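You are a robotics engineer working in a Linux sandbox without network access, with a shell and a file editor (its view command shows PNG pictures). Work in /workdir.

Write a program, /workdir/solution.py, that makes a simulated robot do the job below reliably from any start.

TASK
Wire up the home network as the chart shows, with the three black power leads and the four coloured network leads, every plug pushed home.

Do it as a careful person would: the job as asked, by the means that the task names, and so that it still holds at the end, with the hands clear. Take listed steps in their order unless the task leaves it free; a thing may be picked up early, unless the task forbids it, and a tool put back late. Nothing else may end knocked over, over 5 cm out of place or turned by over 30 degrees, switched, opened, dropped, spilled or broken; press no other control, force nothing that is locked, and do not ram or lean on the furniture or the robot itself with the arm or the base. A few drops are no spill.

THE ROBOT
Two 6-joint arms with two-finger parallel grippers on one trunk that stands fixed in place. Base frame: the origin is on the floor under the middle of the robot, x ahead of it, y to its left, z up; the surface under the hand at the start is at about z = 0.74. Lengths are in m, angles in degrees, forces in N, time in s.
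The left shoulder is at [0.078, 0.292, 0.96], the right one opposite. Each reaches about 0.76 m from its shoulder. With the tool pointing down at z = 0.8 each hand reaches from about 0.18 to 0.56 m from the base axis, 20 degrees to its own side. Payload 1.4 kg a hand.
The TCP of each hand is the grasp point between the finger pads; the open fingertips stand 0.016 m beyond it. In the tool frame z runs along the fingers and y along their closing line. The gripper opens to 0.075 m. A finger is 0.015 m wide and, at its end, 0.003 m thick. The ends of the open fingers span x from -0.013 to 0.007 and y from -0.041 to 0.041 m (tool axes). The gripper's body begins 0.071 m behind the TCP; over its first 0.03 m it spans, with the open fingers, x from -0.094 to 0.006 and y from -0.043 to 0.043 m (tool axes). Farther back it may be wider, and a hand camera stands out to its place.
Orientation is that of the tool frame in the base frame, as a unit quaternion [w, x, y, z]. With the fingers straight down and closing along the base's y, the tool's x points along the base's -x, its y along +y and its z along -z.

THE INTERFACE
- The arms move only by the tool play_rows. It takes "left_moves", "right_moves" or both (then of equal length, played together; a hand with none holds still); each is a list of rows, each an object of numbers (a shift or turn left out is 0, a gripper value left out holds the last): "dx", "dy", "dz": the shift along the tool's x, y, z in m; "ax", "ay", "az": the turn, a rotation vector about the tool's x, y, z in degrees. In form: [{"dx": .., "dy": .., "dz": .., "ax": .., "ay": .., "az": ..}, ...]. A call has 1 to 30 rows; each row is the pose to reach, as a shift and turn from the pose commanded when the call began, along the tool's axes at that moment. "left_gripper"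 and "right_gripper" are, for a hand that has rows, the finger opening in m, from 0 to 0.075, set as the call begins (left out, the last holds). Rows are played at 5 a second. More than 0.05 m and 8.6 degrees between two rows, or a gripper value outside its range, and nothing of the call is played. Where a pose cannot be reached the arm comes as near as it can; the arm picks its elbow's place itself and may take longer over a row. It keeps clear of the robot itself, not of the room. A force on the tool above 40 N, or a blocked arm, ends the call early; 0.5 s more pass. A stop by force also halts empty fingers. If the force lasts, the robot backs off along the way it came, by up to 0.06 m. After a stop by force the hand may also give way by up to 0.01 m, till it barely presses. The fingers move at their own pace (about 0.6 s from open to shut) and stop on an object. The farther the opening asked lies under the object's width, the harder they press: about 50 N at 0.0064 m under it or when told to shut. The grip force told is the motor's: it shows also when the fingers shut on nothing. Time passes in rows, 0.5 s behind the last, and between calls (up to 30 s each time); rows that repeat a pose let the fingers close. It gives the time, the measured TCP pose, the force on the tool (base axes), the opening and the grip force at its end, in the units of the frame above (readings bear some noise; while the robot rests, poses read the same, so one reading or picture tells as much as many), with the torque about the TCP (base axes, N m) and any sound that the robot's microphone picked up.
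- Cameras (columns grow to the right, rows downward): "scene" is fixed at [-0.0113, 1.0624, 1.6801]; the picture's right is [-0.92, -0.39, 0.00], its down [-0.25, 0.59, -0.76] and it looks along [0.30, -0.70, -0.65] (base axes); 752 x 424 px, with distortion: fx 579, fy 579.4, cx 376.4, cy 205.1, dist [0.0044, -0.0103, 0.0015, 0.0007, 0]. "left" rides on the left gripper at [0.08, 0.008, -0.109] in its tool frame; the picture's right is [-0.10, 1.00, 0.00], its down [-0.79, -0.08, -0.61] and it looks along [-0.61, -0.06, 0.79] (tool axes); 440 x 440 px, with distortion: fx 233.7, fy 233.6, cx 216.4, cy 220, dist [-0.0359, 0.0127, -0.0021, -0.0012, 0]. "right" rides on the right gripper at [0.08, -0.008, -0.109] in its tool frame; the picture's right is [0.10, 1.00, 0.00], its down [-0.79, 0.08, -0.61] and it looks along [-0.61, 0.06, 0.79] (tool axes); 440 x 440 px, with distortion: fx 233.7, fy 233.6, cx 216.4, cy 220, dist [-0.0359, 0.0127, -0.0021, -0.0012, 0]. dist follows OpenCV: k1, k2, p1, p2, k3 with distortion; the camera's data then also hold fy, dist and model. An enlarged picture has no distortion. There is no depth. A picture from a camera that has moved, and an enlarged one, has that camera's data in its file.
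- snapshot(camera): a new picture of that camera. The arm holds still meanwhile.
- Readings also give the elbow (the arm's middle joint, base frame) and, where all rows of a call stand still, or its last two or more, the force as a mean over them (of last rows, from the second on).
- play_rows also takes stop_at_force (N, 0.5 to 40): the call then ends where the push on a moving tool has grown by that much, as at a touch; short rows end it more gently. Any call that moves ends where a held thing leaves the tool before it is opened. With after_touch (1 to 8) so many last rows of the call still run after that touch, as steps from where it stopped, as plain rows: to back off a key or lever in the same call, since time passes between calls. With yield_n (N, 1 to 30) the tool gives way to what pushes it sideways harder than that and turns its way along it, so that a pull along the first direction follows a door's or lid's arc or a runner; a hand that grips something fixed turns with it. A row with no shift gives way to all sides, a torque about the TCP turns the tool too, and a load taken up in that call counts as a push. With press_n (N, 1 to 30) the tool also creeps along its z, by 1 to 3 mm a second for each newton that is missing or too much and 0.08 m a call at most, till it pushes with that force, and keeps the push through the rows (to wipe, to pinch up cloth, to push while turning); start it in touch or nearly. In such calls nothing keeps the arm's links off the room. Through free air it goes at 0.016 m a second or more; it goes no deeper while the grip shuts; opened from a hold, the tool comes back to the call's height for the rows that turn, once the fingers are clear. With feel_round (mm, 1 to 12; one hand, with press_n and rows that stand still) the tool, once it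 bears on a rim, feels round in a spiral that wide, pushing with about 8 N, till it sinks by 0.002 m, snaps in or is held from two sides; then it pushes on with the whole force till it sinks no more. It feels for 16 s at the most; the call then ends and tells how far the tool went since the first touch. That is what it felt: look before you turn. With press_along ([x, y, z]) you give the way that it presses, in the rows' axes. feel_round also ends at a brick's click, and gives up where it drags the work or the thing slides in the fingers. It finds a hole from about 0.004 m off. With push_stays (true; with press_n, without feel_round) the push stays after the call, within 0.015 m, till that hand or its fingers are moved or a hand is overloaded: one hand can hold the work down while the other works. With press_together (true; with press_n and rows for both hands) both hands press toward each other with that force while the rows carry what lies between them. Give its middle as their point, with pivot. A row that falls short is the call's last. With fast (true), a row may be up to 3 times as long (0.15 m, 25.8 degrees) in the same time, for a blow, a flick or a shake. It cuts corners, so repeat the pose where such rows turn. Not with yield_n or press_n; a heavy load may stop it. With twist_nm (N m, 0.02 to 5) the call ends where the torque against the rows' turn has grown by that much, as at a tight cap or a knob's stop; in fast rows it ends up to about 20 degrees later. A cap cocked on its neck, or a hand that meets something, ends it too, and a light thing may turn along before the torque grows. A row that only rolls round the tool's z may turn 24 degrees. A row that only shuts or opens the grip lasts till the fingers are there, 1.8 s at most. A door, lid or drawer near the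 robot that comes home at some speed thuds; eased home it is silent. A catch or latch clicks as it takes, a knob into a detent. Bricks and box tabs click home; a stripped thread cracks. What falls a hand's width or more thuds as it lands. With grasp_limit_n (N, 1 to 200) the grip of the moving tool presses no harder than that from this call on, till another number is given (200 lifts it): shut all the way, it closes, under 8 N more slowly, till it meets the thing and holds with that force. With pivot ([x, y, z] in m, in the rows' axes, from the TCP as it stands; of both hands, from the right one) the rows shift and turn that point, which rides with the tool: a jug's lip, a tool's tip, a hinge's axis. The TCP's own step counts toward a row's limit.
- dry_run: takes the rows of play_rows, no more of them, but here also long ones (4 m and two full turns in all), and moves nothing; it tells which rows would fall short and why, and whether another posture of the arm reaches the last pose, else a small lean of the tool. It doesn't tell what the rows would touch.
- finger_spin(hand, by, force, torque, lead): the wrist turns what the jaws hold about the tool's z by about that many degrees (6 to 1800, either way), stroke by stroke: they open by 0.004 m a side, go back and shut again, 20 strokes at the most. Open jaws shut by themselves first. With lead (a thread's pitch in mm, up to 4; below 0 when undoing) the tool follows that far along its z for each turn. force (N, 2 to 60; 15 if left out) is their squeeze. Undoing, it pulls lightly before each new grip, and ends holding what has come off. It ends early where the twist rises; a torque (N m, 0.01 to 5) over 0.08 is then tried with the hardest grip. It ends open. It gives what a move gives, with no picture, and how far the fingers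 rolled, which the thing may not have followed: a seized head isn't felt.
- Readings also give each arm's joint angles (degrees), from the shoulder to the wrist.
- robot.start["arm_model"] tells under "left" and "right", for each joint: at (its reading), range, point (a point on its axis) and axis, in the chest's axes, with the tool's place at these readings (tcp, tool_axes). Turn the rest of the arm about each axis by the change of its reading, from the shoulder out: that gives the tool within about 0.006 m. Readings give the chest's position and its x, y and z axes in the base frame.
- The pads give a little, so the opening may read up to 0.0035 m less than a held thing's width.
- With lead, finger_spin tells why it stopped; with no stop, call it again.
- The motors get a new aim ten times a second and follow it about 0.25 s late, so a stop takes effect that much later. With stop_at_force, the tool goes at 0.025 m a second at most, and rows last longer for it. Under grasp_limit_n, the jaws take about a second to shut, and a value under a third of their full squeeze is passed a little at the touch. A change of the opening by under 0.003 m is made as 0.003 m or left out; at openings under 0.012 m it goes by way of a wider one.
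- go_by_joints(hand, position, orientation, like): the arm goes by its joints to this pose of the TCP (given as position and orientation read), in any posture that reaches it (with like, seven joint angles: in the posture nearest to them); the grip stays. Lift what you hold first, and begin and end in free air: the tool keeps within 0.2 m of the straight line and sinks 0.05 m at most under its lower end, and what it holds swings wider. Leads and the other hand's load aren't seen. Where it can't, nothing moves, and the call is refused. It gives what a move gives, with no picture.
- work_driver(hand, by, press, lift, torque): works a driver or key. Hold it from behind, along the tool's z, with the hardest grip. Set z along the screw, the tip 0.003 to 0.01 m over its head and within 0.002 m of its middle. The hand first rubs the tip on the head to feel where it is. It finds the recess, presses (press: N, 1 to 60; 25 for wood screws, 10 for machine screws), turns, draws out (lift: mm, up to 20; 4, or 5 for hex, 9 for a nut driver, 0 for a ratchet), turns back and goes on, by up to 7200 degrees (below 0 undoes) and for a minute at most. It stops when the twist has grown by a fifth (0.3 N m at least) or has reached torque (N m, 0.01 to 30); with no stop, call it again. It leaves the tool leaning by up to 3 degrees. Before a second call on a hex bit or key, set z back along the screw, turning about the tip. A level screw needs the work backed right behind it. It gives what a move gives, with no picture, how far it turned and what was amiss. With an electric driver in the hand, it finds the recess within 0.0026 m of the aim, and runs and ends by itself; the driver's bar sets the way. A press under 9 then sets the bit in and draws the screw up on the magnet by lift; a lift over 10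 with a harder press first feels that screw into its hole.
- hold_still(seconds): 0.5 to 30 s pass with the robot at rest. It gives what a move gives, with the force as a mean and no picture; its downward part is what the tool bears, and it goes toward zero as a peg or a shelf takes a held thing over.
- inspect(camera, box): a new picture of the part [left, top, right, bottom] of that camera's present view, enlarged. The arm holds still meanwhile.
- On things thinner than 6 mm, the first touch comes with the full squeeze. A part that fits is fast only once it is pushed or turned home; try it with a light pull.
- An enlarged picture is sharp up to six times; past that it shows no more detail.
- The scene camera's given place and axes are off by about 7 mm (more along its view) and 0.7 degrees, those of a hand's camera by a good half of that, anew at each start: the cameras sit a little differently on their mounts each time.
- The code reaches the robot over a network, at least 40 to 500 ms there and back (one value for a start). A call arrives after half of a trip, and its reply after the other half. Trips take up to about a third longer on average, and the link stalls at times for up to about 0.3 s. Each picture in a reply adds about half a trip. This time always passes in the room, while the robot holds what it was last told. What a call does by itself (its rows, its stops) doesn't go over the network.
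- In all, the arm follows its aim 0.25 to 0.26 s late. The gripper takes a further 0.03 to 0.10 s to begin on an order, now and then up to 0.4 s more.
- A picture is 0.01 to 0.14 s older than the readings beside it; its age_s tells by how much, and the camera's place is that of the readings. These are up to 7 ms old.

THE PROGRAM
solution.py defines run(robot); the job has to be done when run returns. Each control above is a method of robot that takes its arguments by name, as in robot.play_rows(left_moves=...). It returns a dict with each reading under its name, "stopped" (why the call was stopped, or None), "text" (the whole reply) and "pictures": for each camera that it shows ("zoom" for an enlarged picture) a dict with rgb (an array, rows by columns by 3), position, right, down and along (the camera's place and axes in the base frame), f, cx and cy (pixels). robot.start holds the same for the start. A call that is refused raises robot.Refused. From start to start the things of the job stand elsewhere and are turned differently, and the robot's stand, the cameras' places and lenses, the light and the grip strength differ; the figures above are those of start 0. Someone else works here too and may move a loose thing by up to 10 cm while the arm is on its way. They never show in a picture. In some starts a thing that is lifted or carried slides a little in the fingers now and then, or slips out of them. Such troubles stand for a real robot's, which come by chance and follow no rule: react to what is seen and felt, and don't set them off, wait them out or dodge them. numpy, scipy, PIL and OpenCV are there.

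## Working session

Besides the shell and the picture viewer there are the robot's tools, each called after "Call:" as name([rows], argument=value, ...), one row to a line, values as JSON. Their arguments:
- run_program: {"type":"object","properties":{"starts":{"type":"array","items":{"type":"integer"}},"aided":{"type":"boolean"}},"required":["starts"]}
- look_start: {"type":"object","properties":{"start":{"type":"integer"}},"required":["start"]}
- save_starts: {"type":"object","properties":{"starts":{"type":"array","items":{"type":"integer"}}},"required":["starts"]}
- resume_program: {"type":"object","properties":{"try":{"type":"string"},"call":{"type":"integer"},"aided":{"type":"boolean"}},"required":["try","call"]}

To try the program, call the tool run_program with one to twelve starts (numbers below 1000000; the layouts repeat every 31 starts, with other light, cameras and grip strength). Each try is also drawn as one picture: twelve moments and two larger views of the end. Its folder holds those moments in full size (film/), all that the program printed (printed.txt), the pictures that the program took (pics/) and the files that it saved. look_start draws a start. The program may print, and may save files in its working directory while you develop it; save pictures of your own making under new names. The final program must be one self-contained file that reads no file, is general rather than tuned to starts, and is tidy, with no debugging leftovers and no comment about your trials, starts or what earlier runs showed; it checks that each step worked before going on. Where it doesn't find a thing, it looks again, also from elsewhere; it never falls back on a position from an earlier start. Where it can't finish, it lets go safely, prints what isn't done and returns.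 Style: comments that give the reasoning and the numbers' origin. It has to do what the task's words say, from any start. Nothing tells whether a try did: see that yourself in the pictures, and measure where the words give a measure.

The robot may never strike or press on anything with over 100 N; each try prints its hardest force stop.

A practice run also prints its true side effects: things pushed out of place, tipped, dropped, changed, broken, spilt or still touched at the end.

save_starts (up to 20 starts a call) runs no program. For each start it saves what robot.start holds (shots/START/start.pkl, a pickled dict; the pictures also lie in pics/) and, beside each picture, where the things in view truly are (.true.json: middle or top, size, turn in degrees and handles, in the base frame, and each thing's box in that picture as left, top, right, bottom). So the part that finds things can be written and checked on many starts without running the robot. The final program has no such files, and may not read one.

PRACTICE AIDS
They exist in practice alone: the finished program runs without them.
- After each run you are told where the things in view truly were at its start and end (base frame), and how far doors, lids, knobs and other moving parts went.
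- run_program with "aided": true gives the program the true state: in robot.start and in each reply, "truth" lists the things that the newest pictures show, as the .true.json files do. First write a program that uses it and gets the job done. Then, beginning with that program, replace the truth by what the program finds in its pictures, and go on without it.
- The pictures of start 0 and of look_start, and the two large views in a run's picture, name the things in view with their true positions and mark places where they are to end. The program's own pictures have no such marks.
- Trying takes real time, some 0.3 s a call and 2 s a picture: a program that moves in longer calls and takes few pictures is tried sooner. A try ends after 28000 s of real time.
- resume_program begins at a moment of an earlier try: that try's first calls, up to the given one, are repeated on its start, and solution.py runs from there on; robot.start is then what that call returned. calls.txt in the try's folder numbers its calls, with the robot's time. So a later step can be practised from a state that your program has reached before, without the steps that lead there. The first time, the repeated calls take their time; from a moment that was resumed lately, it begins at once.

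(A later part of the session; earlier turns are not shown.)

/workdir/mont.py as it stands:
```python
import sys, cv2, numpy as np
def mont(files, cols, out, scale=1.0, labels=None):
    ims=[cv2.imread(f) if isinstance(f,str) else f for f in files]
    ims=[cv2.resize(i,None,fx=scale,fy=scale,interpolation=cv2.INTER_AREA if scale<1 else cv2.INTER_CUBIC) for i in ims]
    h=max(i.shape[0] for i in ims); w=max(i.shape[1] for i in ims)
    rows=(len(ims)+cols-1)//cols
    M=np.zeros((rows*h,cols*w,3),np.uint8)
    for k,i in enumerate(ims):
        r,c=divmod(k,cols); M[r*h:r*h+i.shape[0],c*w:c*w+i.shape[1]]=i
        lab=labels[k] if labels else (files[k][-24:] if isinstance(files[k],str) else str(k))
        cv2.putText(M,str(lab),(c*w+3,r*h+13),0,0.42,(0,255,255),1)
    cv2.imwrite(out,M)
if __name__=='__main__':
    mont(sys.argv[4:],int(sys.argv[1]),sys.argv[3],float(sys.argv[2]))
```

View /workdir/tmp/a.png

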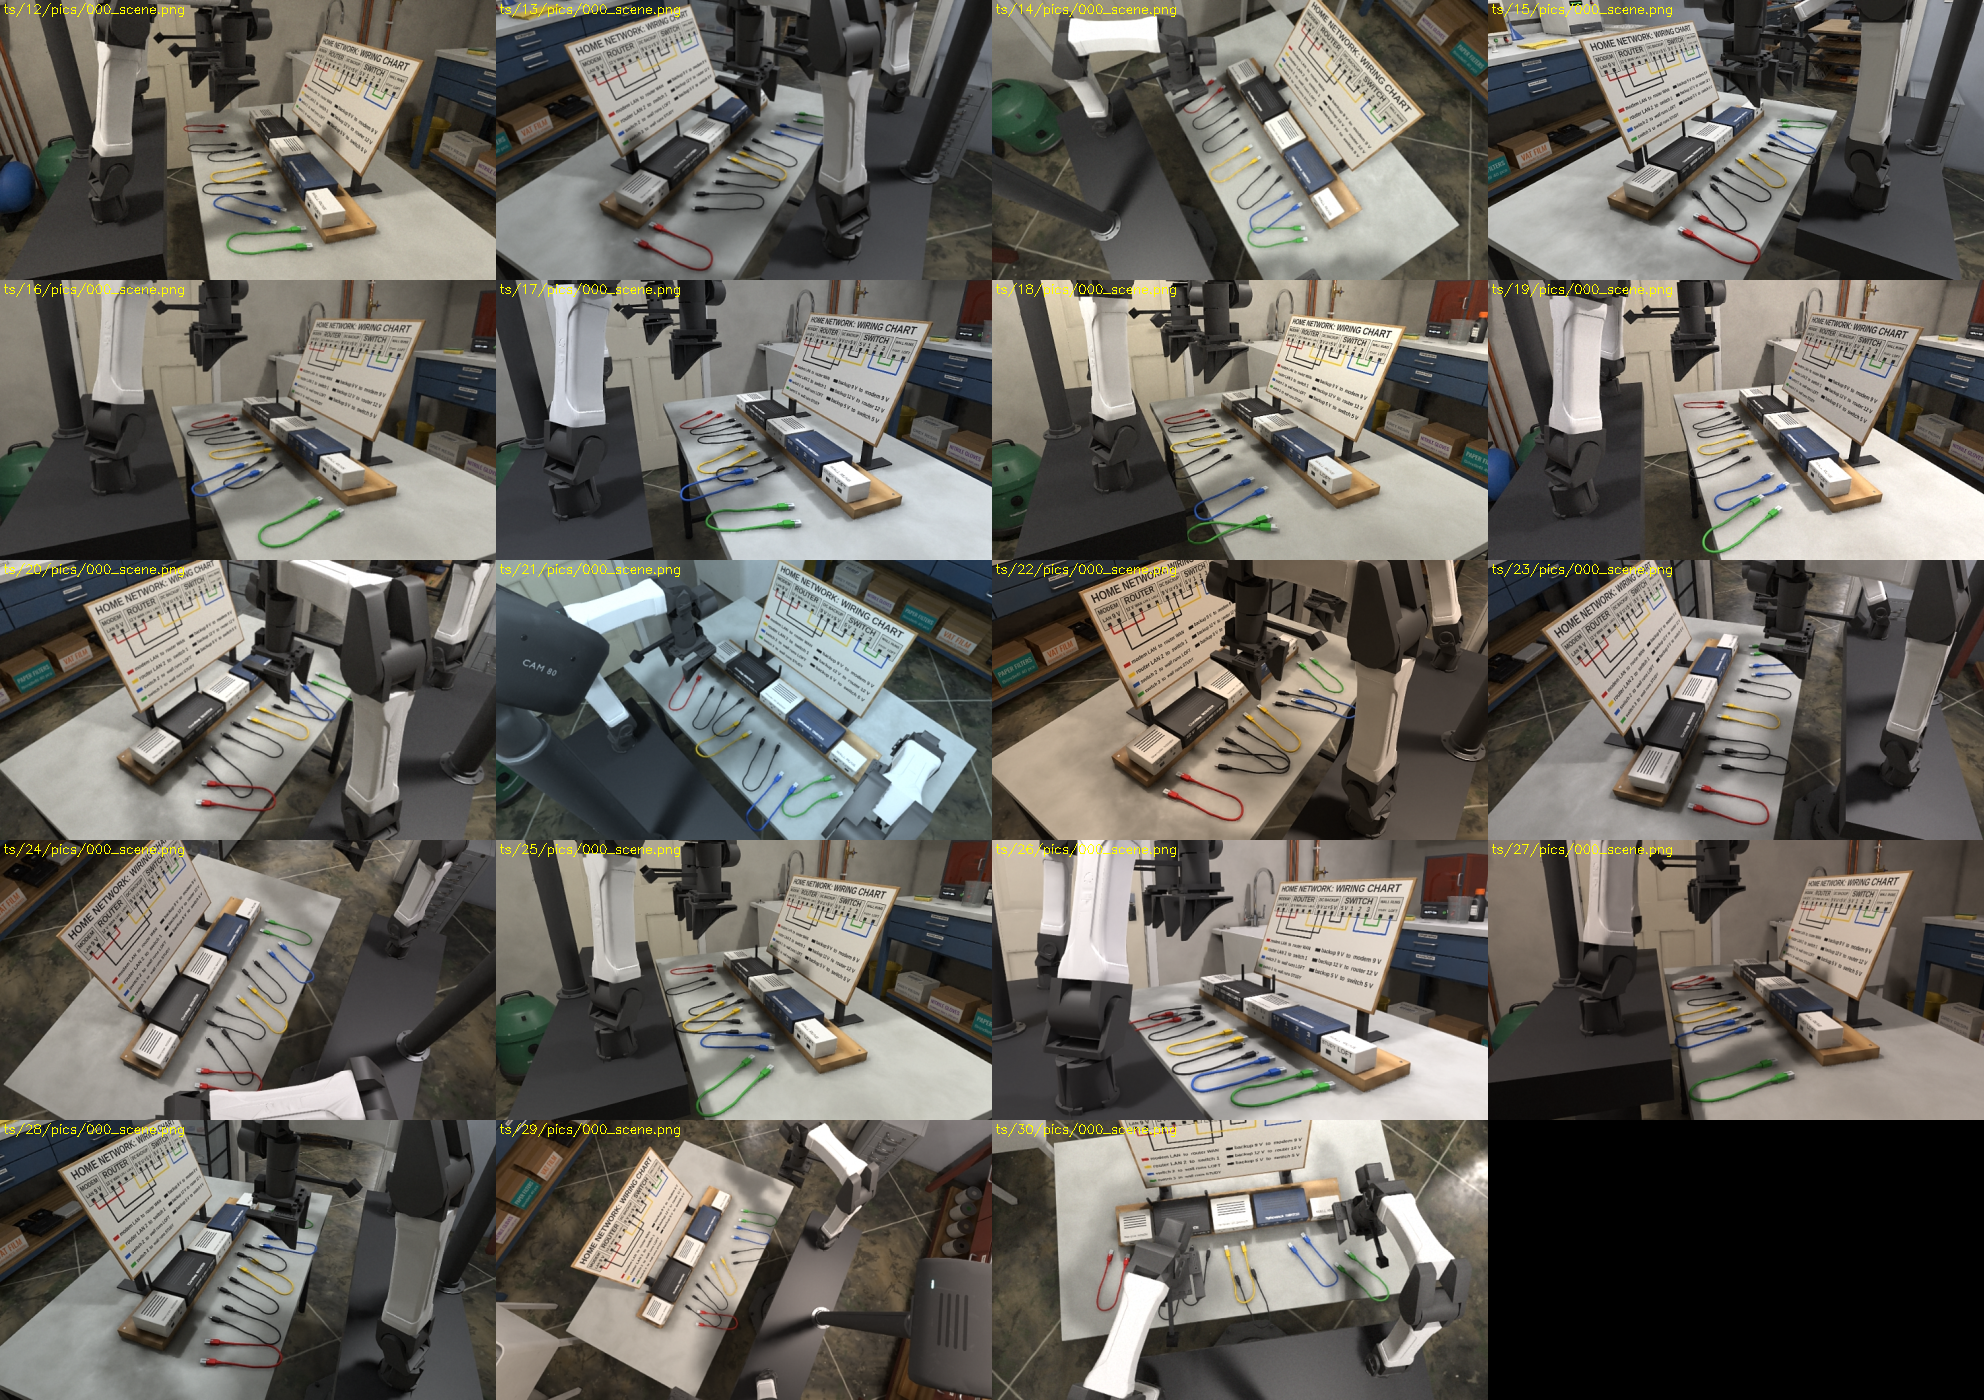

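```bash
cd /workdir; cat > solution.py <<'E'
import numpy as np, time, os, sys, pickle
from scipy.spatial.transform import Rotation as Rot

def q2R(q): return Rot.from_quat([q[1],q[2],q[3],q[0]]).as_matrix()
DOWN=np.diag([-1.,1.,-1.])
def toolR(yaw,pitch=0.):
    return Rot.from_euler('z',yaw,degrees=True).as_matrix()@Rot.from_euler('y',-pitch,degrees=True).as_matrix()@DOWN

def run(robot):
    print(os.getcwd(), os.listdir('.'), os.path.exists('/workdir/mont.py'), sys.version, os.cpu_count())
    print([a for a in dir(robot) if not a.startswith('_')])
    st=robot.start
    print(st.keys())
    cmd={h:(np.array(st[h+'_position']),q2R(st[h+'_orientation'])) for h in ('left','right')}
    def move(h,p,R,**kw):
        p0,R0=cmd[h]; d=R0.T@(np.array(p)-p0); rv=Rot.from_matrix(R0.T@R).as_rotvec(degrees=True)
        n=int(max(np.ceil(np.linalg.norm(d)/0.03),np.ceil(np.linalg.norm(rv)/6),1))
        rows=[dict(zip(('dx','dy','dz','ax','ay','az'),map(float,np.r_[d,rv]*(k+1)/n))) for k in range(n)]
        t=time.time()
        r=robot.play_rows(**{h+'_moves':rows},**kw)
        cmd[h]=(np.array(p,float),R)
        print('move',h,p,'real',time.time()-t, list(r['pictures']) if r.get('pictures') else None); print(r['text'])
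        return r
    t=time.time()
    r=robot.inspect(camera='scene',box=[130,50,400,330]); print(time.time()-t, r['text'], {k:(v if k!='rgb' else v.shape) for k,v in r['pictures']['zoom'].items()})
    move('right',[0.28,-0.35,1.0],toolR(0))
    move('left',[0.36,0.15,0.95],toolR(0,0))
    r=robot.snapshot(camera='left')
    move('left',[0.36,0.15,0.90],toolR(0,35))
    t=time.time(); r=robot.snapshot(camera='left'); print(time.time()-t, r['text'])
    t=time.time(); r=robot.inspect(camera='left',box=[110,60,330,280]);print(time.time()-t, r['text'], {k:(v if k!='rgb' else v.shape) for k,v in r['pictures']['zoom'].items()})
    move('left',[0.38,0.28,0.87],toolR(0,35),left_gripper=0.012)
    r=robot.snapshot(camera='left')
    r=robot.inspect(camera='left',box=[110,60,330,280])
    print(r.get('truth'))
E
```

```text
(no output)
```

Call:
run_program(starts=[5], aided=true)

```text
start 5: the program ran to its end; ended at 10 s after 10 calls; force stops 0; side effects: none; picture: runs/004_start5/film.png
truly, at the start (base frame, m): network lead middle [0.324, 0.278, 0.743]; network plug middle [0.426, 0.309, 0.746], turned -86.0 degrees; network plug middle [0.43, 0.256, 0.746], turned -87.0 degrees; power lead middle [0.336, 0.2, 0.743]; power plug middle [0.443, 0.203, 0.746], turned -104.0 degrees; power plug middle [0.43, 0.15, 0.746], turned -104.0 degrees; power lead middle [0.32, 0.099, 0.743]; power plug middle [0.426, 0.099, 0.746], turned -105.0 degrees; power plug middle [0.413, 0.046, 0.746], turned -105.0 degrees; network lead middle [0.285, -0.019, 0.743]; network plug middle [0.389, 0.01, 0.746], turned -89.0 degrees; network plug middle [0.389, -0.044, 0.746], turned -89.0 degrees; power lead middle [0.318, -0.117, 0.743]; power plug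 middle [0.423, -0.096, 0.746], turned -93.0 degrees; power plug middle [0.42, -0.15, 0.746], turned -93.0 degrees; network lead middle [0.318, -0.245, 0.743]
truly, at the end (base frame, m): network lead middle [0.324, 0.278, 0.743]; network plug middle [0.426, 0.309, 0.746], turned -86.0 degrees; network plug middle [0.43, 0.256, 0.746], turned -87.0 degrees; power lead middle [0.336, 0.2, 0.743]; power plug middle [0.443, 0.203, 0.746], turned -104.0 degrees; power plug middle [0.43, 0.15, 0.746], turned -104.0 degrees; power lead middle [0.32, 0.099, 0.743]; power plug middle [0.426, 0.099, 0.746], turned -105.0 degrees; power plug middle [0.413, 0.046, 0.746], turned -105.0 degrees; network lead middle [0.285, -0.019, 0.743]; network plug middle [0.389, 0.01, 0.746], turned -89.0 degrees; network plug middle [0.389, -0.044, 0.746], turned -89.0 degrees; power lead middle [0.318, -0.117, 0.743]; power plug middle [0.423, -0.096, 0.746], turned -93.0 degrees; power plug middle [0.42, -0.15, 0.746], turned -93.0 degrees; network lead middle [0.318, -0.245, 0.743]
d', 'centre': [0.324, 0.278, 0.743], 'corners': [[0.271, 0.255, 0.742], [0.402, 0.254, 0.746], [0.398, 0.308, 0.746], [0.263, 0.293, 0.742]], 'top_z': 0.746}, {'name': 'network plug', 'centre': [0.426, 0.309, 0.746], 'size': [0.014, 0.012, 0.037], 'yaw': -86.0, 'tilt': 90, 'foot_top_z': [0.74, 0.752]}, {'name': 'network plug', 'centre': [0.43, 0.256, 0.746], 'size': [0.014, 0.012, 0.037], 'yaw': -87.0, 'tilt': 90, 'foot_top_z': [0.74, 0.752]}, {'name': 'power lead', 'centre': [0.336, 0.2, 0.743], 'corners': [[0.405, 0.157, 0.746], [0.418, 0.209, 0.746], [0.28, 0.232, 0.742], [0.271, 0.199, 0.742]], 'top_z': 0.746}, {'name': 'power plug', 'centre': [0.443, 0.203, 0.746], 'size': [0.012, 0.012, 0.034], 'yaw':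 -104.0, 'tilt': 90, 'foot_top_z': [0.74, 0.752]}, {'name': 'power plug', 'centre': [0.43, 0.15, 0.746], 'size': [0.012, 0.012, 0.034], 'yaw': -104.0, 'tilt': 90, 'foot_top_z': [0.74, 0.752]}, {'name': 'power lead', 'centre': [0.32, 0.099, 0.743], 'corners': [[0.388, 0.053, 0.746], [0.402, 0.105, 0.746], [0.269, 0.136, 0.742], [0.256, 0.101, 0.742]], 'top_z': 0.746}, {'name': 'power plug', 'centre': [0.426, 0.099, 0.746], 'size': [0.012, 0.012, 0.034], 'yaw': -105.0, 'tilt': 90, 'foot_top_z': [0.74, 0.752]}, {'name': 'power plug', 'centre': [0.413, 0.046, 0.746], 'size': [0.012, 0.012, 0.034], 'yaw': -105.0, 'tilt': 90, 'foot_top_z': [0.74, 0.752]}, {'name': 'network lead', 'centre': [0.285, -0.019, 0.743], 'corners': [[0.231, -0.04, 0.742], [0.362, -0.045, 0.746], [0.361, 0.009, 0.746], [0.227, 0.006, 0.742]], 'top_z': 0.746}, {'name': 'network plug', 'centre': [0.389, 0.01, 0.746], 'size': [0.014, 0.012, 0.037], 'yaw': -89.0, 'tilt': 90, 'foot_top_z': [0.74, 0.752]}, {'name': 'network plug', 'centre': [0.389, -0.044, 0.746], 'size': [0.014, 0.012, 0.037], 'yaw': -89.0, 'tilt': 90, 'foot_top_z': [0.74, 0.752]}, {'name': 'power lead', 'centre': [0.318, -0.117, 0.743], 'corners': [[0.394, -0.149, 0.746], [0.397, -0.095, 0.746], [0.257, -0.095, 0.742], [0.256, -0.128, 0.742]], 'top_z': 0.746}, {'name': 'power plug', 'centre': [0.423, -0.096, 0.746], 'size': [0.012, 0.012, 0.034], 'yaw': -93.0, 'tilt': 90, 'foot_top_z': [0.74, 0.752]}, {'name': 'power plug', 'centre': [0.42, -0.15, 0.746], 'size': [0.012, 0.012, 0.034], 'yaw': -93.0, 'tilt': 90, 'foot_top_z': [0.74, 0.752]}, {'name': 'network lead', 'centre': [0.318, -0.245, 0.743], 'corners': [[0.393, -0.275, 0.746], [0.396, -0.221, 0.746], [0.264, -0.221, 0.742], [0.259, -0.267, 0.742]], 'top_z': 0.746}]
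```

```bash
cd /workdir; ls -R runs/004_start5; cat runs/004_start5/calls.txt; cut -c1-400 runs/004_start5/printed.txt | grep -v "^right_\|chest" | head -120
```

```text
runs/004_start5:
calls.txt
film
film.png
pics
printed.txt
solution.py

runs/004_start5/film:
00_0s.png
01_0s.png
02_0s.png
03_6s.png
04_6s.png
05_6s.png
06_6s.png
07_6s.png
08_6s.png
09_10s.png
10_10s.png
11_10s.png

runs/004_start5/pics:
000_left.json
000_left.png
000_right.json
000_right.png
000_scene.json
000_scene.png
001_zoom.json
001_zoom.png
004_left.json
004_left.png
007_left.json
007_left.png
008_zoom.json
008_zoom.png
010_left.json
010_left.png
011_zoom.json
011_zoom.png
1 0.2 s inspect
2 1.9 s play_rows
3 3.7 s play_rows
4 4.1 s snapshot
5 6.2 s play_rows
6 6.5 s snapshot
7 7.0 s inspect
8 8.9 s play_rows
9 9.2 s snapshot
10 9.6 s inspect
/workdir/runs/004_start5 ['.link', 'solution.py', 'printed.txt', 'pics'] True 3.13.15 (main, Aug  5 2026, 12:25:43) [GCC 15.3.0] 2
['Refused', 'start']
0.7814574241638184 1.50 times; it has an f, cx and cy of its own {'position': array([0.052 , 0.7136, 1.2279]), 'right': array([-0.8521, -0.5234,  0.    ]), 'down': array([-0.2144,  0.349 , -0.9123]), 'along': array([ 0.4775, -0.7773, -0.4095]), 'f': 736.9, 'cx': 543.6, 'cy': 233.4, 'age_s': 0.058, 'rgb': (421, 752, 3)}
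move right [0.28, -0.35, 1.0] real 0.4911839962005615 None
clock: 1.9
left_position: [0.2557, 0.0942, 1.0236]
left_orientation: [-0.001, 0.003, 1.0, -0.003]
left_force: [-1.0, 0.2, 0.3]
left_ft_torque: [0.0, 0.03, -0.02]
left_finger_gap: 0.075
left_finger_force: 0.0
left_joint angles: [40.5, 10.2, 0.0, 83.5, 86.0, 89.7, 40.2]
left_elbow: [0.111, 0.2568, 1.22]
right joints allow a turn about the tool's z of: [140.0, -110.0]
move left [0.36, 0.15, 0.95] real 0.468670129776001 None
clock: 3.7
left_position: [0.3604, 0.151, 0.9501]
left_orientation: [0.001, -0.003, 1.0, 0.0]
left_force: [-3.6, 1.2, -1.1]
left_ft_torque: [0.0, 0.04, 0.03]
left_finger_gap: 0.075
left_finger_force: 0.0
left_joint angles: [23.4, 23.0, 0.0, 83.7, 73.3, 90.0, 23.7]
left_elbow: [0.173, 0.2511, 1.2031]
left joints allow a turn about the tool's z of: [150.0, -90.0]
move left [0.36, 0.15, 0.9] real 0.5715858936309814 None
clock: 6.2
left_position: [0.3588, 0.1507, 0.8996]
left_orientation: [0.297, 0.0, 0.955, -0.002]
left_force: [2.7, -2.0, -0.4]
left_ft_torque: [-0.04, 0.02, -0.04]
left_finger_gap: 0.075
left_finger_force: 0.0
left_joint angles: [31.7, -1.4, 0.0, 128.1, 22.9, 107.1, 27.1]
left_elbow: [0.0709, 0.2932, 1.2239]
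left joints allow a turn about the tool's z of: [150.0, -90.0]
0.6669600009918213 taken
0.4737095832824707 1.97 times; it has an f, cx and cy of its own {'position': array([0.2309, 0.1583, 0.9445]), 'right': array([0.081 , 0.9955, 0.0498]), 'down': array([ 0.3028, -0.0722,  0.9503]), 'along': array([ 0.9496, -0.0619, -0.3073]), 'f': 459.5, 'cx': 212.0, 'cy': 319.9, 'age_s': 0.04, 'rgb': (440, 440, 3)}
move left [0.38, 0.28, 0.87] real 0.45520544052124023 None
clock: 8.9
left_position: [0.3794, 0.2804, 0.8687]
left_orientation: [0.301, -0.004, 0.954, 0.004]
left_force: [-0.6, -0.2, 2.0]
left_ft_torque: [0.0, 0.05, 0.03]
left_finger_gap: 0.012
left_finger_force: 0.0
left_joint angles: [4.6, -3.5, 0.0, 139.0, 9.6, 93.1, 4.0]
left_elbow: [0.0638, 0.2999, 1.224]
left joints allow a turn about the tool's z of: [130.0, -120.0]
[{'name': 'network lead', 'centre': [0.324, 0.278, 0.743], 'corners': [[0.271, 0.255, 0.742], [0.402, 0.254, 0.746], [0.398, 0.308, 0.746], [0.263, 0.293, 0.742]], 'top_z': 0.746}, {'name': 'network plug', 'centre': [0.426, 0.309, 0.746], 'size': [0.014, 0.012, 0.037], 'yaw': -86.0, 'tilt': 90, 'foot_top_z': [0.74, 0.752]}, {'name': 'network plug', 'centre': [0.43, 0.256, 0.746], 'size': [0.014, 0
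```

```bash
cd /workdir; P=runs/004_start5/pics; python3 mont.py 3 1.4 tmp/a.png $P/004_left.png $P/007_left.png $P/008_zoom.png $P/010_left.png $P/011_zoom.png
```

```text
(no output)
```

View /workdir/tmp/a.png

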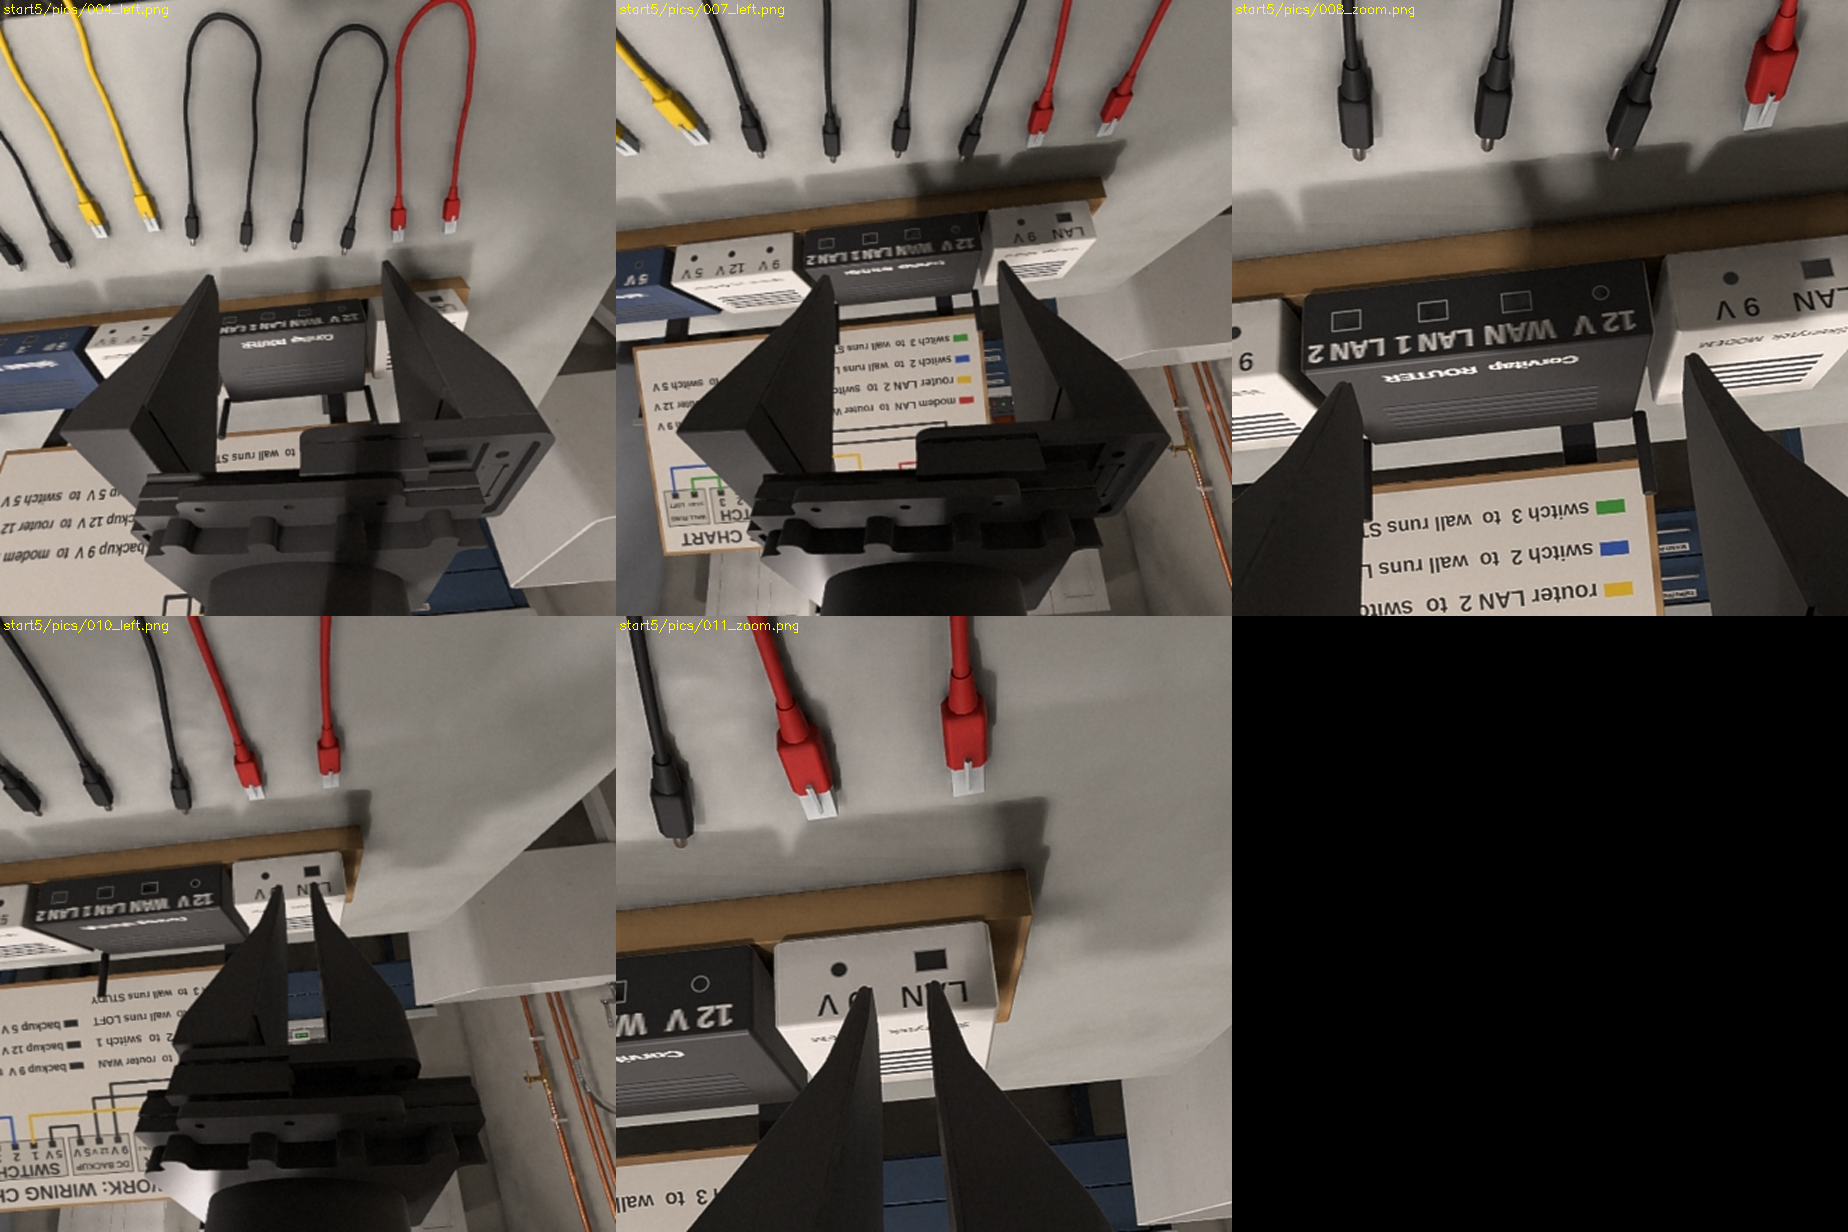

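View /workdir/runs/004_start5/pics/001_zoom.png

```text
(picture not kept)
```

View /workdir/runs/004_start5/film.png

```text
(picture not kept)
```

```bash
cd /workdir; df -h . | tail -1; mkdir -p dev; cat > dev/h.py <<'E'
"""Development harness: logs every call, simple absolute moves."""
import numpy as np, time, os, sys, pickle, json, cv2
from scipy.spatial.transform import Rotation as Rot
def q2R(q): return Rot.from_quat([q[1],q[2],q[3],q[0]]).as_matrix()
DOWN=np.diag([-1.,1.,-1.])
def toolR(yaw,pitch=0.,roll=0.):
    return Rot.from_euler('ZXY',[yaw,roll,-pitch],degrees=True).as_matrix()@DOWN
class Logged:
    def __init__(s,robot):
        s._r=robot; s.Refused=robot.Refused; s.start=robot.start; s._f=open('log.pkl','wb'); s._seen=set(os.listdir('pics')) if os.path.isdir('pics') else set(); s.n=0
        s._dump('start',{},robot.start,sorted(s._seen))
    def _dump(s,name,kw,r,files):
        r=dict(r)
        if r.get('pictures'):
            P={}
            for c,p in r['pictures'].items():
                p={k:v for k,v in p.items() if k!='rgb'}
                f=[x for x in files if x.endswith(c+'.png')]
                p['file']=f[-1] if f else None
                P[c]=p
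            r['pictures']=P
        pickle.dump((name,kw,r),s._f); s._f.flush()
    def __getattr__(s,name):
        def call(**kw):
            try: r=getattr(s._r,name)(**kw)
            except s.Refused as e:
                s._dump(name,kw,{'refused':str(e)},[]); raise
            s.n+=1
            now=set(os.listdir('pics')); new=sorted(now-s._seen); s._seen=now
            s._dump(name,kw,r,new); return r
        return call
def load(run,rgb=True):
    L=[]
    with open(f'{run}/log.pkl','rb') as f:
        while True:
            try: L.append(pickle.load(f))
            except EOFError: break
    if rgb:
        for n,kw,r in L:
            for c,p in (r.get('pictures') or {}).items():
                if p['file']: p['rgb']=cv2.imread(f"{run}/pics/{p['file']}")[...,::-1].copy()
    return L
class Arms:
    def __init__(s,robot):
        s.r=robot; st=robot.start; s.last=st
        s.cmd={h:(np.array(st[h+'_position']),q2R(st[h+'_orientation'])) for h in ('left','right')}
    def move(s,h,p,R=None,step=0.03,hold=0,show=True,**kw):
        p0,R0=s.cmd[h]
        if R is None: R=R0
        d=R0.T@(np.array(p)-p0); rv=Rot.from_matrix(R0.T@R).as_rotvec(degrees=True)
        n=int(max(np.ceil(np.linalg.norm(d)/step),np.ceil(np.linalg.norm(rv)/7),1))
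        rows=[dict(zip(('dx','dy','dz','ax','ay','az'),map(float,np.r_[d,rv]*(k+1)/n))) for k in range(n)]
        rows+=[rows[-1]]*hold
        if 'grip' in kw: kw[h+'_gripper']=kw.pop('grip')
        r=s.r.play_rows(**{h+'_moves':rows},**kw); s.last=r
        s.cmd[h]=(np.array(p,float),R)
        if show: s.show(h,r,'move')
        return r
    def show(s,h,r,tag=''):
        p,R=s.cmd[h]
        e=np.array(r[h+'_position'])-p; er=Rot.from_matrix(q2R(r[h+'_orientation'])@R.T).as_rotvec(degrees=True)
        extra=[l for l in r['text'].split('\n') if not l.startswith(('left_','right_','clock','chest')) and 'joints allow' not in l]
        print(f"#{getattr(s.r,'n','')} t{r['clock']} {tag} {h} cmd {np.round(p,4)} err {np.round(e*1e3,1)} {np.round(er,1)} F {r[h+'_force']} gap {r[h+'_finger_gap']} {r[h+'_finger_force']} {r['stopped']} {extra}")
E
cat > solution.py <<'E'
import sys; sys.path.insert(0,'/workdir/dev')
from h import *
def run(robot):
    robot=Logged(robot); A=Arms(robot)
    A.move('right',[0.30,-0.40,0.95],toolR(0))
    # rack fronts, left hand
    for y in (0.30,0.22,0.14,0.06,-0.02):
        A.move('left',[0.45,y,0.83],toolR(0,35),hold=1)
        robot.snapshot(camera='left')
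        robot.inspect(camera='left',box=[110,60,330,280])
    # side view of the right gripper from the left camera
    A.move('left',[0.36,0.10,0.92],toolR(-60,35))
    A.move('left',[0.36,0.08,0.90],toolR(-90,45))
    A.move('right',[0.36,-0.12,0.86],toolR(0,0),grip=0.012)
    robot.snapshot(camera='left')
    robot.inspect(camera='left',box=[110,60,330,280])
    robot.snapshot(camera='scene')
    A.move('left',[0.33,0.2,0.92],toolR(-40,35))
    A.move('left',[0.33,0.35,0.92],toolR(0,10))
    for y in (-0.04,-0.12,-0.20,-0.28):
        A.move('right',[0.44,y,0.83],toolR(0,35),hold=1,grip=0.075)
        robot.snapshot(camera='right')
        robot.inspect(camera='right',box=[110,60,330,280])
    # plugs close up
    A.move('left',[0.43,0.28,0.80],toolR(0,0),hold=1)
    robot.snapshot(camera='left')
    robot.inspect(camera='left',box=[130,110,300,280])
    A.move('left',[0.42,0.25,0.80],toolR(-70,30),hold=1)
    robot.snapshot(camera='left')
    robot.inspect(camera='left',box=[160,110,270,220])
E
```

```text
/dev/vda        252G  1.5G   80G   2% /
```

Call:
run_program(starts=[5])

```text
start 5: the program ran to its end; ended at 47 s after 42 calls; force stops 0; side effects: none; picture: runs/005_start5/film.png
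truly, at the start (base frame, m): network lead middle [0.324, 0.278, 0.743]; network plug middle [0.426, 0.309, 0.746], turned -86.0 degrees; network plug middle [0.43, 0.256, 0.746], turned -87.0 degrees; power lead middle [0.336, 0.2, 0.743]; power plug middle [0.443, 0.203, 0.746], turned -104.0 degrees; power plug middle [0.43, 0.15, 0.746], turned -104.0 degrees; power lead middle [0.32, 0.099, 0.743]; power plug middle [0.426, 0.099, 0.746], turned -105.0 degrees; power plug middle [0.413, 0.046, 0.746], turned -105.0 degrees; network lead middle [0.285, -0.019, 0.743]; network plug middle [0.389, 0.01, 0.746], turned -89.0 degrees; network plug middle [0.389, -0.044, 0.746], turned -89.0 degrees; power lead middle [0.318, -0.117, 0.743]; power plug middle [0.423, -0.096, 0.746], turned -93.0 degrees; power plug middle [0.42, -0.15, 0.746], turned -93.0 degrees; network lead middle [0.318, -0.245, 0.743]
truly, at the end (base frame, m): network lead middle [0.324, 0.278, 0.743]; network plug middle [0.426, 0.309, 0.746], turned -86.0 degrees; network plug middle [0.43, 0.256, 0.746], turned -87.0 degrees; power lead middle [0.336, 0.2, 0.743]; power plug middle [0.443, 0.203, 0.746], turned -104.0 degrees; power plug middle [0.43, 0.15, 0.746], turned -104.0 degrees; power lead middle [0.32, 0.099, 0.743]; power plug middle [0.426, 0.099, 0.746], turned -105.0 degrees; power plug middle [0.413, 0.046, 0.746], turned -105.0 degrees; network lead middle [0.285, -0.019, 0.743]; network plug middle [0.389, 0.01, 0.746], turned -89.0 degrees; network plug middle [0.389, -0.044, 0.746], turned -89.0 degrees; power lead middle [0.318, -0.117, 0.743]; power plug middle [0.423, -0.096, 0.746], turned -93.0 degrees; power plug middle [0.42, -0.15, 0.746], turned -93.0 degrees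; network lead middle [0.318, -0.245, 0.743]
#1 t1.5 move right cmd [ 0.3  -0.4   0.95] err [-0.8 -0.9 -0.3] [-0.1  0.3  0.2] F [-1.9, 1.0, -1.3] gap 0.075 0.0 None []
#2 t4.9 move left cmd [0.45 0.3  0.83] err [-2.  -1.  -0.7] [ 0.1 -0.2  0.5] F [0.3, -0.1, 1.0] gap 0.075 0.0 None []
#5 t7.5 move left cmd [0.45 0.22 0.83] err [ 0.5 -1.8 -1.1] [-0.1 -0.4 -0.4] F [-1.4, 0.6, 1.3] gap 0.075 0.1 None []
#8 t10.0 move left cmd [0.45 0.14 0.83] err [ 0.9 -0.7 -1. ] [-0.1 -0.2 -0.4] F [-2.8, 0.9, 1.0] gap 0.075 0.0 None []
#11 t12.4 move left cmd [0.45 0.06 0.83] err [ 0.2 -0.2  0.8] [-0.1 -0.2 -0.3] F [-2.5, 1.6, 1.3] gap 0.075 0.1 None []
#14 t14.9 move left cmd [ 0.45 -0.02  0.83] err [1.  0.  0.8] [-0.1 -0.2 -0.3] F [-2.8, 2.3, 1.0] gap 0.075 0.1 None []
#17 t18.4 move left cmd [0.36 0.1  0.92] err [ 1.4 -0.9 -1.2] [-0.  -0.4  0.3] F [1.9, -1.7, -0.4] gap 0.075 0.0 None []
#18 t20.1 move left cmd [0.36 0.08 0.9 ] err [ 1.2  1.2 -0.9] [ 0.1 -0.2  0.3] F [-2.3, 0.6, -0.3] gap 0.075 0.1 None []
#19 t23.2 move right cmd [ 0.36 -0.12  0.86] err [-1.3  0.   0.4] [0.3 0.5 0.3] F [-3.4, -2.0, -0.5] gap 0.012 0.1 None []
#23 t27.0 move left cmd [0.33 0.2  0.92] err [ 0.5 -1.2 -0.8] [-0.3 -0.2 -0.3] F [1.5, -1.4, 0.3] gap 0.075 0.0 None []
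#24 t29.1 move left cmd [0.33 0.35 0.92] err [ 0.6 -0.3 -1. ] [ 0.  -0.1 -0.3] F [-3.1, -0.5, -0.6] gap 0.075 0.1 None []
#25 t31.2 move right cmd [ 0.44 -0.04  0.83] err [-0.3  0.4  0.3] [0.2 0.2 0.2] F [0.5, -1.0, 1.4] gap 0.075 0.0 None []
#28 t33.7 move right cmd [ 0.44 -0.12  0.83] err [-1.  -0.7 -1.8] [-0.2  0.2 -0.2] F [1.4, 1.6, -0.9] gap 0.075 0.0 None []
#31 t36.2 move right cmd [ 0.44 -0.2   0.83] err [-1.  -1.8 -2.5] [-0.2  0.3 -0.2] F [2.6, 1.3, -0.6] gap 0.075 0.0 None []
#34 t38.6 move right cmd [ 0.44 -0.28  0.83] err [-2.7 -0.5 -1.1] [-0.   0.4 -0.3] F [2.4, -0.3, -0.8] gap 0.075 0.1 None []
#37 t41.7 move left cmd [0.43 0.28 0.8 ] err [1.1 0.8 0.2] [-0.1 -0.3 -0.2] F [-3.8, 0.6, -0.3] gap 0.075 0.1 None []
#40 t45.7 move left cmd [0.42 0.25 0.8 ] err [-2.1  0.4 -0.6] [0.1 0.3 0.6] F [2.6, -0.1, -0.9] gap 0.075 0.0 None []
```

```bash
cd /workdir; P=runs/005_start5/pics; ls $P | grep png | tr '\n' ' '; python3 mont.py 4 1 tmp/a.png $(ls $P/*zoom.png)
```

```text
000_left.png 000_right.png 000_scene.png 003_left.png 005_zoom.png 007_left.png 008_zoom.png 010_left.png 012_zoom.png 014_left.png 015_zoom.png 017_left.png 018_zoom.png 024_left.png 025_zoom.png 026_scene.png 031_right.png 032_zoom.png 034_right.png 035_zoom.png 038_right.png 039_zoom.png 041_right.png 042_zoom.png 045_left.png 046_zoom.png 048_left.png 049_zoom.png 
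```

View /workdir/tmp/a.png

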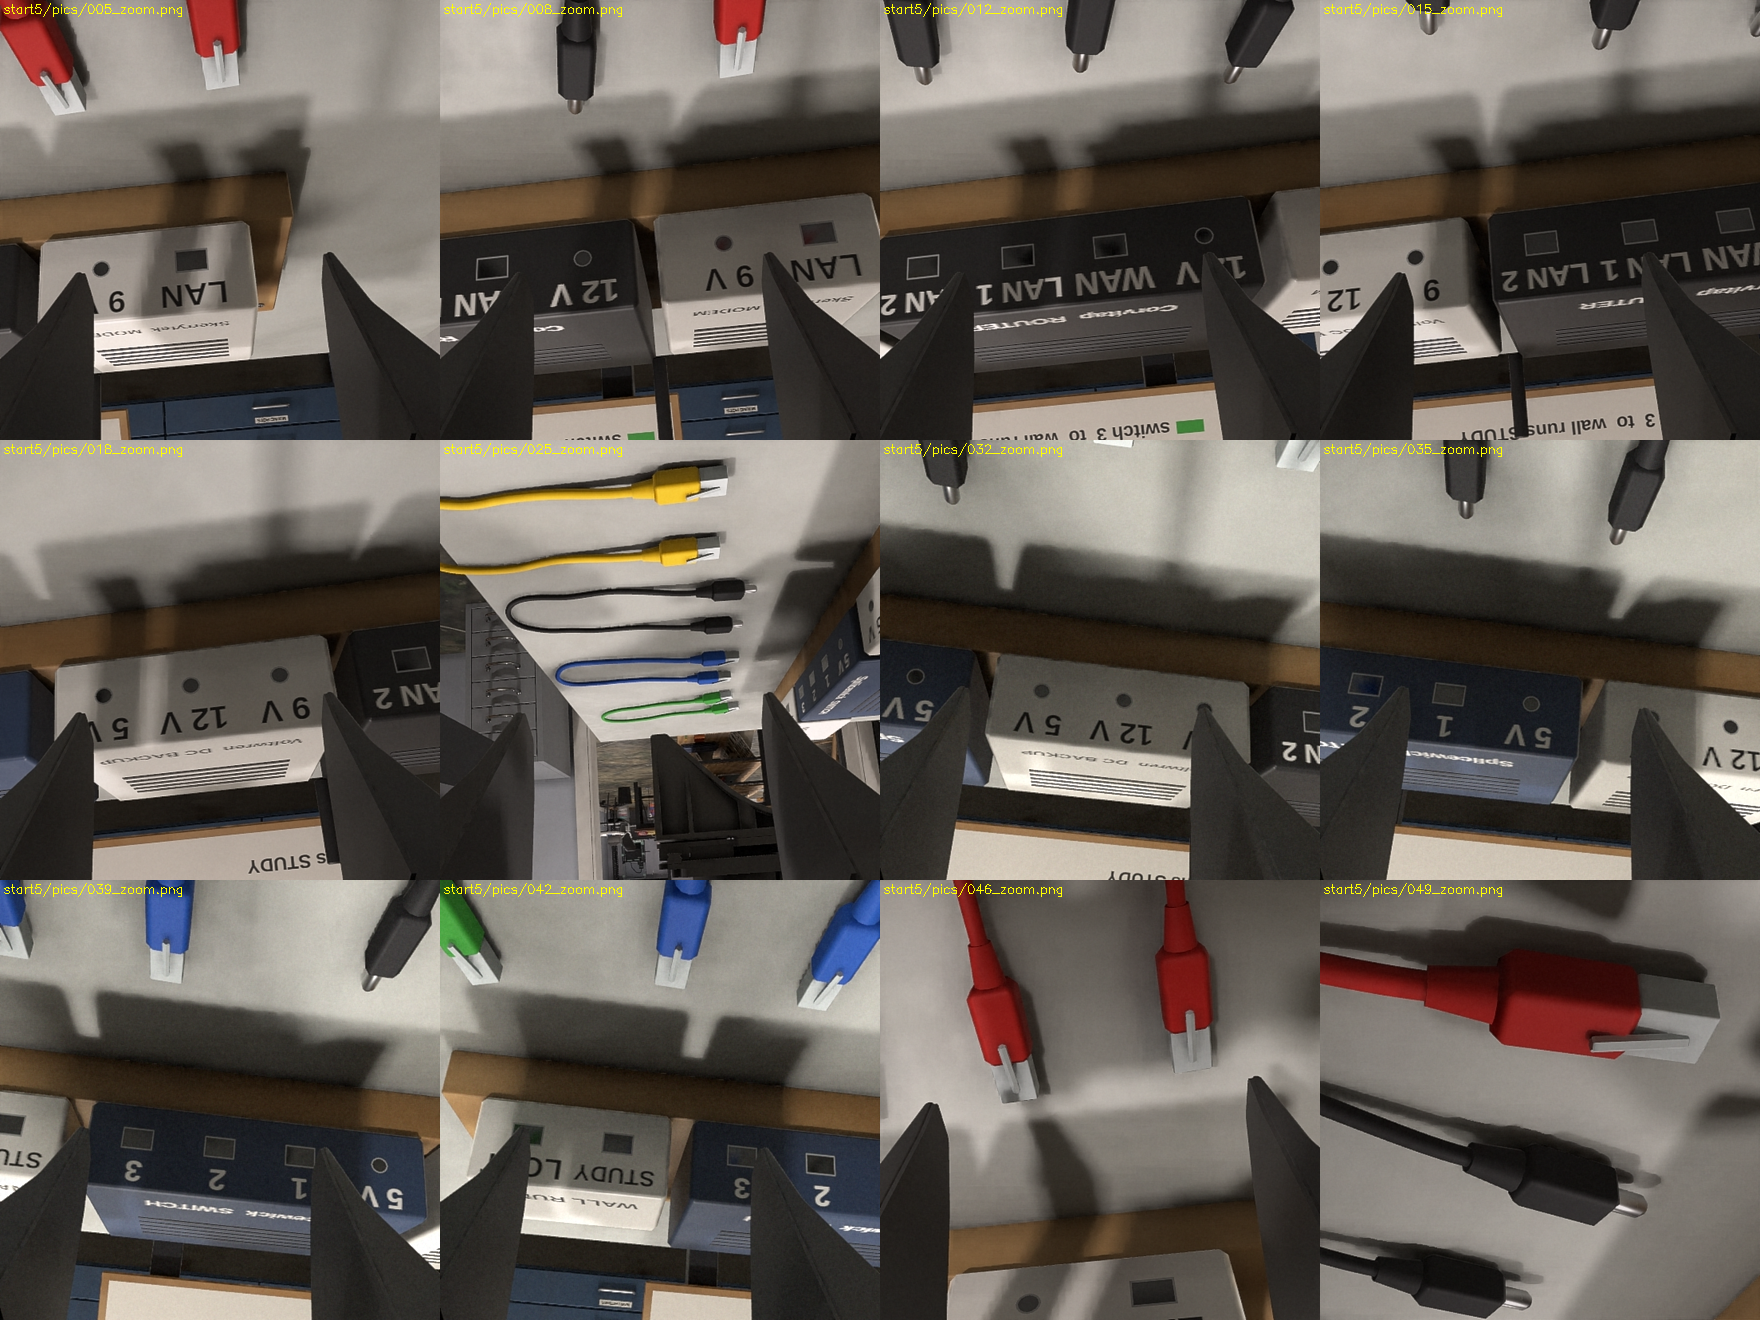

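```bash
cd /workdir; cat > dev/g.py <<'E'
import numpy as np, cv2
from scipy.spatial.transform import Rotation as Rot
def camR(p): 
    R=np.array([p['right'],p['down'],p['along']],float).T
    u,s,v=np.linalg.svd(R); return u@v
def K(p): return np.array([[p['f'],0,p['cx']],[0,p.get('fy',p['f']),p['cy']],[0,0,1.]])
def D(p): return np.array(p.get('dist',np.zeros(5)),float)
def proj(p,X,R=None,t=None):
    if R is None: R,t=camR(p),np.array(p['position'])
    X=np.asarray(X,float); Y=(X-t)@R
    x=Y[...,0]/Y[...,2]; y=Y[...,1]/Y[...,2]; k1,k2,p1,p2,k3=D(p); r2=x*x+y*y
    f=1+k1*r2+k2*r2*r2
    xd=x*f+2*p1*x*y+p2*(r2+2*x*x); yd=y*f+p1*(r2+2*y*y)+2*p2*x*y
    return np.stack([p['f']*xd+p['cx'],p.get('fy',p['f'])*yd+p['cy']],-1)
def ray(p,uv,R=None):
    if R is None: R=camR(p)
    n=cv2.undistortPoints(np.asarray(uv,float).reshape(-1,1,2),K(p),D(p)).reshape(-1,2)
    return np.c_[n,np.ones(len(n))]@R.T
def hit(p,uv,n,d,R=None,t=None):
    if t is None: t=np.array(p['position'])
    r=ray(p,uv,R); n=np.array(n,float); s=(d-t@n)/(r@n); return t+r*s[:,None]
def rect(p,o,ex,ey,w,h,R=None,t=None):
    u,v=np.meshgrid(np.arange(w),np.arange(h))
    X=np.array(o)+u[...,None]*np.array(ex)+v[...,None]*np.array(ey)
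    m=proj(p,X,R,t).astype(np.float32)
    return cv2.remap(p['rgb'],m[...,0],m[...,1],cv2.INTER_CUBIC)
def save(f,rgb): cv2.imwrite(f,np.ascontiguousarray(rgb[...,::-1]) if rgb.ndim==3 else rgb)
E
python3 - <<'E'
import sys; sys.path[:0]=['dev','.']
from h import *; from g import *
L=load('runs/005_start5')
Z={r['pictures']['zoom']['file'][:3]:r['pictures']['zoom'] for n,k,r in L if n=='inspect'}
def tri(obs):
    A=np.zeros((3,3)); b=np.zeros(3)
    for p,uv in obs:
        d=ray(p,[uv])[0]; d/=np.linalg.norm(d); M=np.eye(3)-np.outer(d,d); A+=M; b+=M@p['position']
    return np.linalg.solve(A,b)
print('LAN',tri([(Z['005'],(191,260)),(Z['008'],(818-440,233))]))
print('9V',tri([(Z['005'],(101,268)),(Z['008'],(724-440,243))]))
print('12V',tri([(Z['008'],(582-440,258)),(Z['012'],(1204-880,235))]))
print('LAN2',tri([(Z['012'],(923-880,267)),(Z['015'],(1541-1320,243)),(Z['018'],(411,659-440))]))
print('sw5',tri([(Z['032'],(915-880,676-440)),(Z['035'],(1531-1320,704-440)),(Z['039'],(379,1165-880))]))
print('sw3',tri([(Z['039'],(137,1138-880)),(Z['042'],(742-440,1156-880))]))
p=Z['025']; print(p['position'],p['along'])
# right finger outline in the plane y = tcp_y + 0.01
r=[r for n,k,r in L if n=='inspect' and r['pictures']['zoom']['file'][:3]=='025'][0]
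Rr=q2R(r['right_orientation']); pr=np.array(r['right_position']); print(pr)
im=rect(p,pr+Rr@[0.03,0.008,-0.10],Rr@[-0.0002,0,0],Rr@[0,0,0.0002],700,650)
im=np.clip((im/255.)**0.6*300,0,255).astype(np.uint8)
for i in range(0,700,50): im[:,i]=(255,0,0) if i!=150 else (0,255,0)
for i in range(0,650,50): im[i]=(255,0,0) if i!=500 else (0,255,0)
save('tmp/a.png',im)
E
```

```text
LAN [0.50425951 0.28673254 0.78398706]
9V [0.50273831 0.24657952 0.78523154]
12V [0.50183949 0.18463702 0.78424017]
LAN2 [0.50111775 0.06138439 0.78349717]
sw5 [ 0.50736495 -0.11803172  0.78172286]
sw3 [ 0.50748419 -0.23367576  0.78278335]
[0.368  0.2149 0.9205] [-0.0548 -0.9902 -0.1286]Traceback (most recent call last):
  File "<stdin>", line 19, in <module>
KeyError: 'right_orientation'
```

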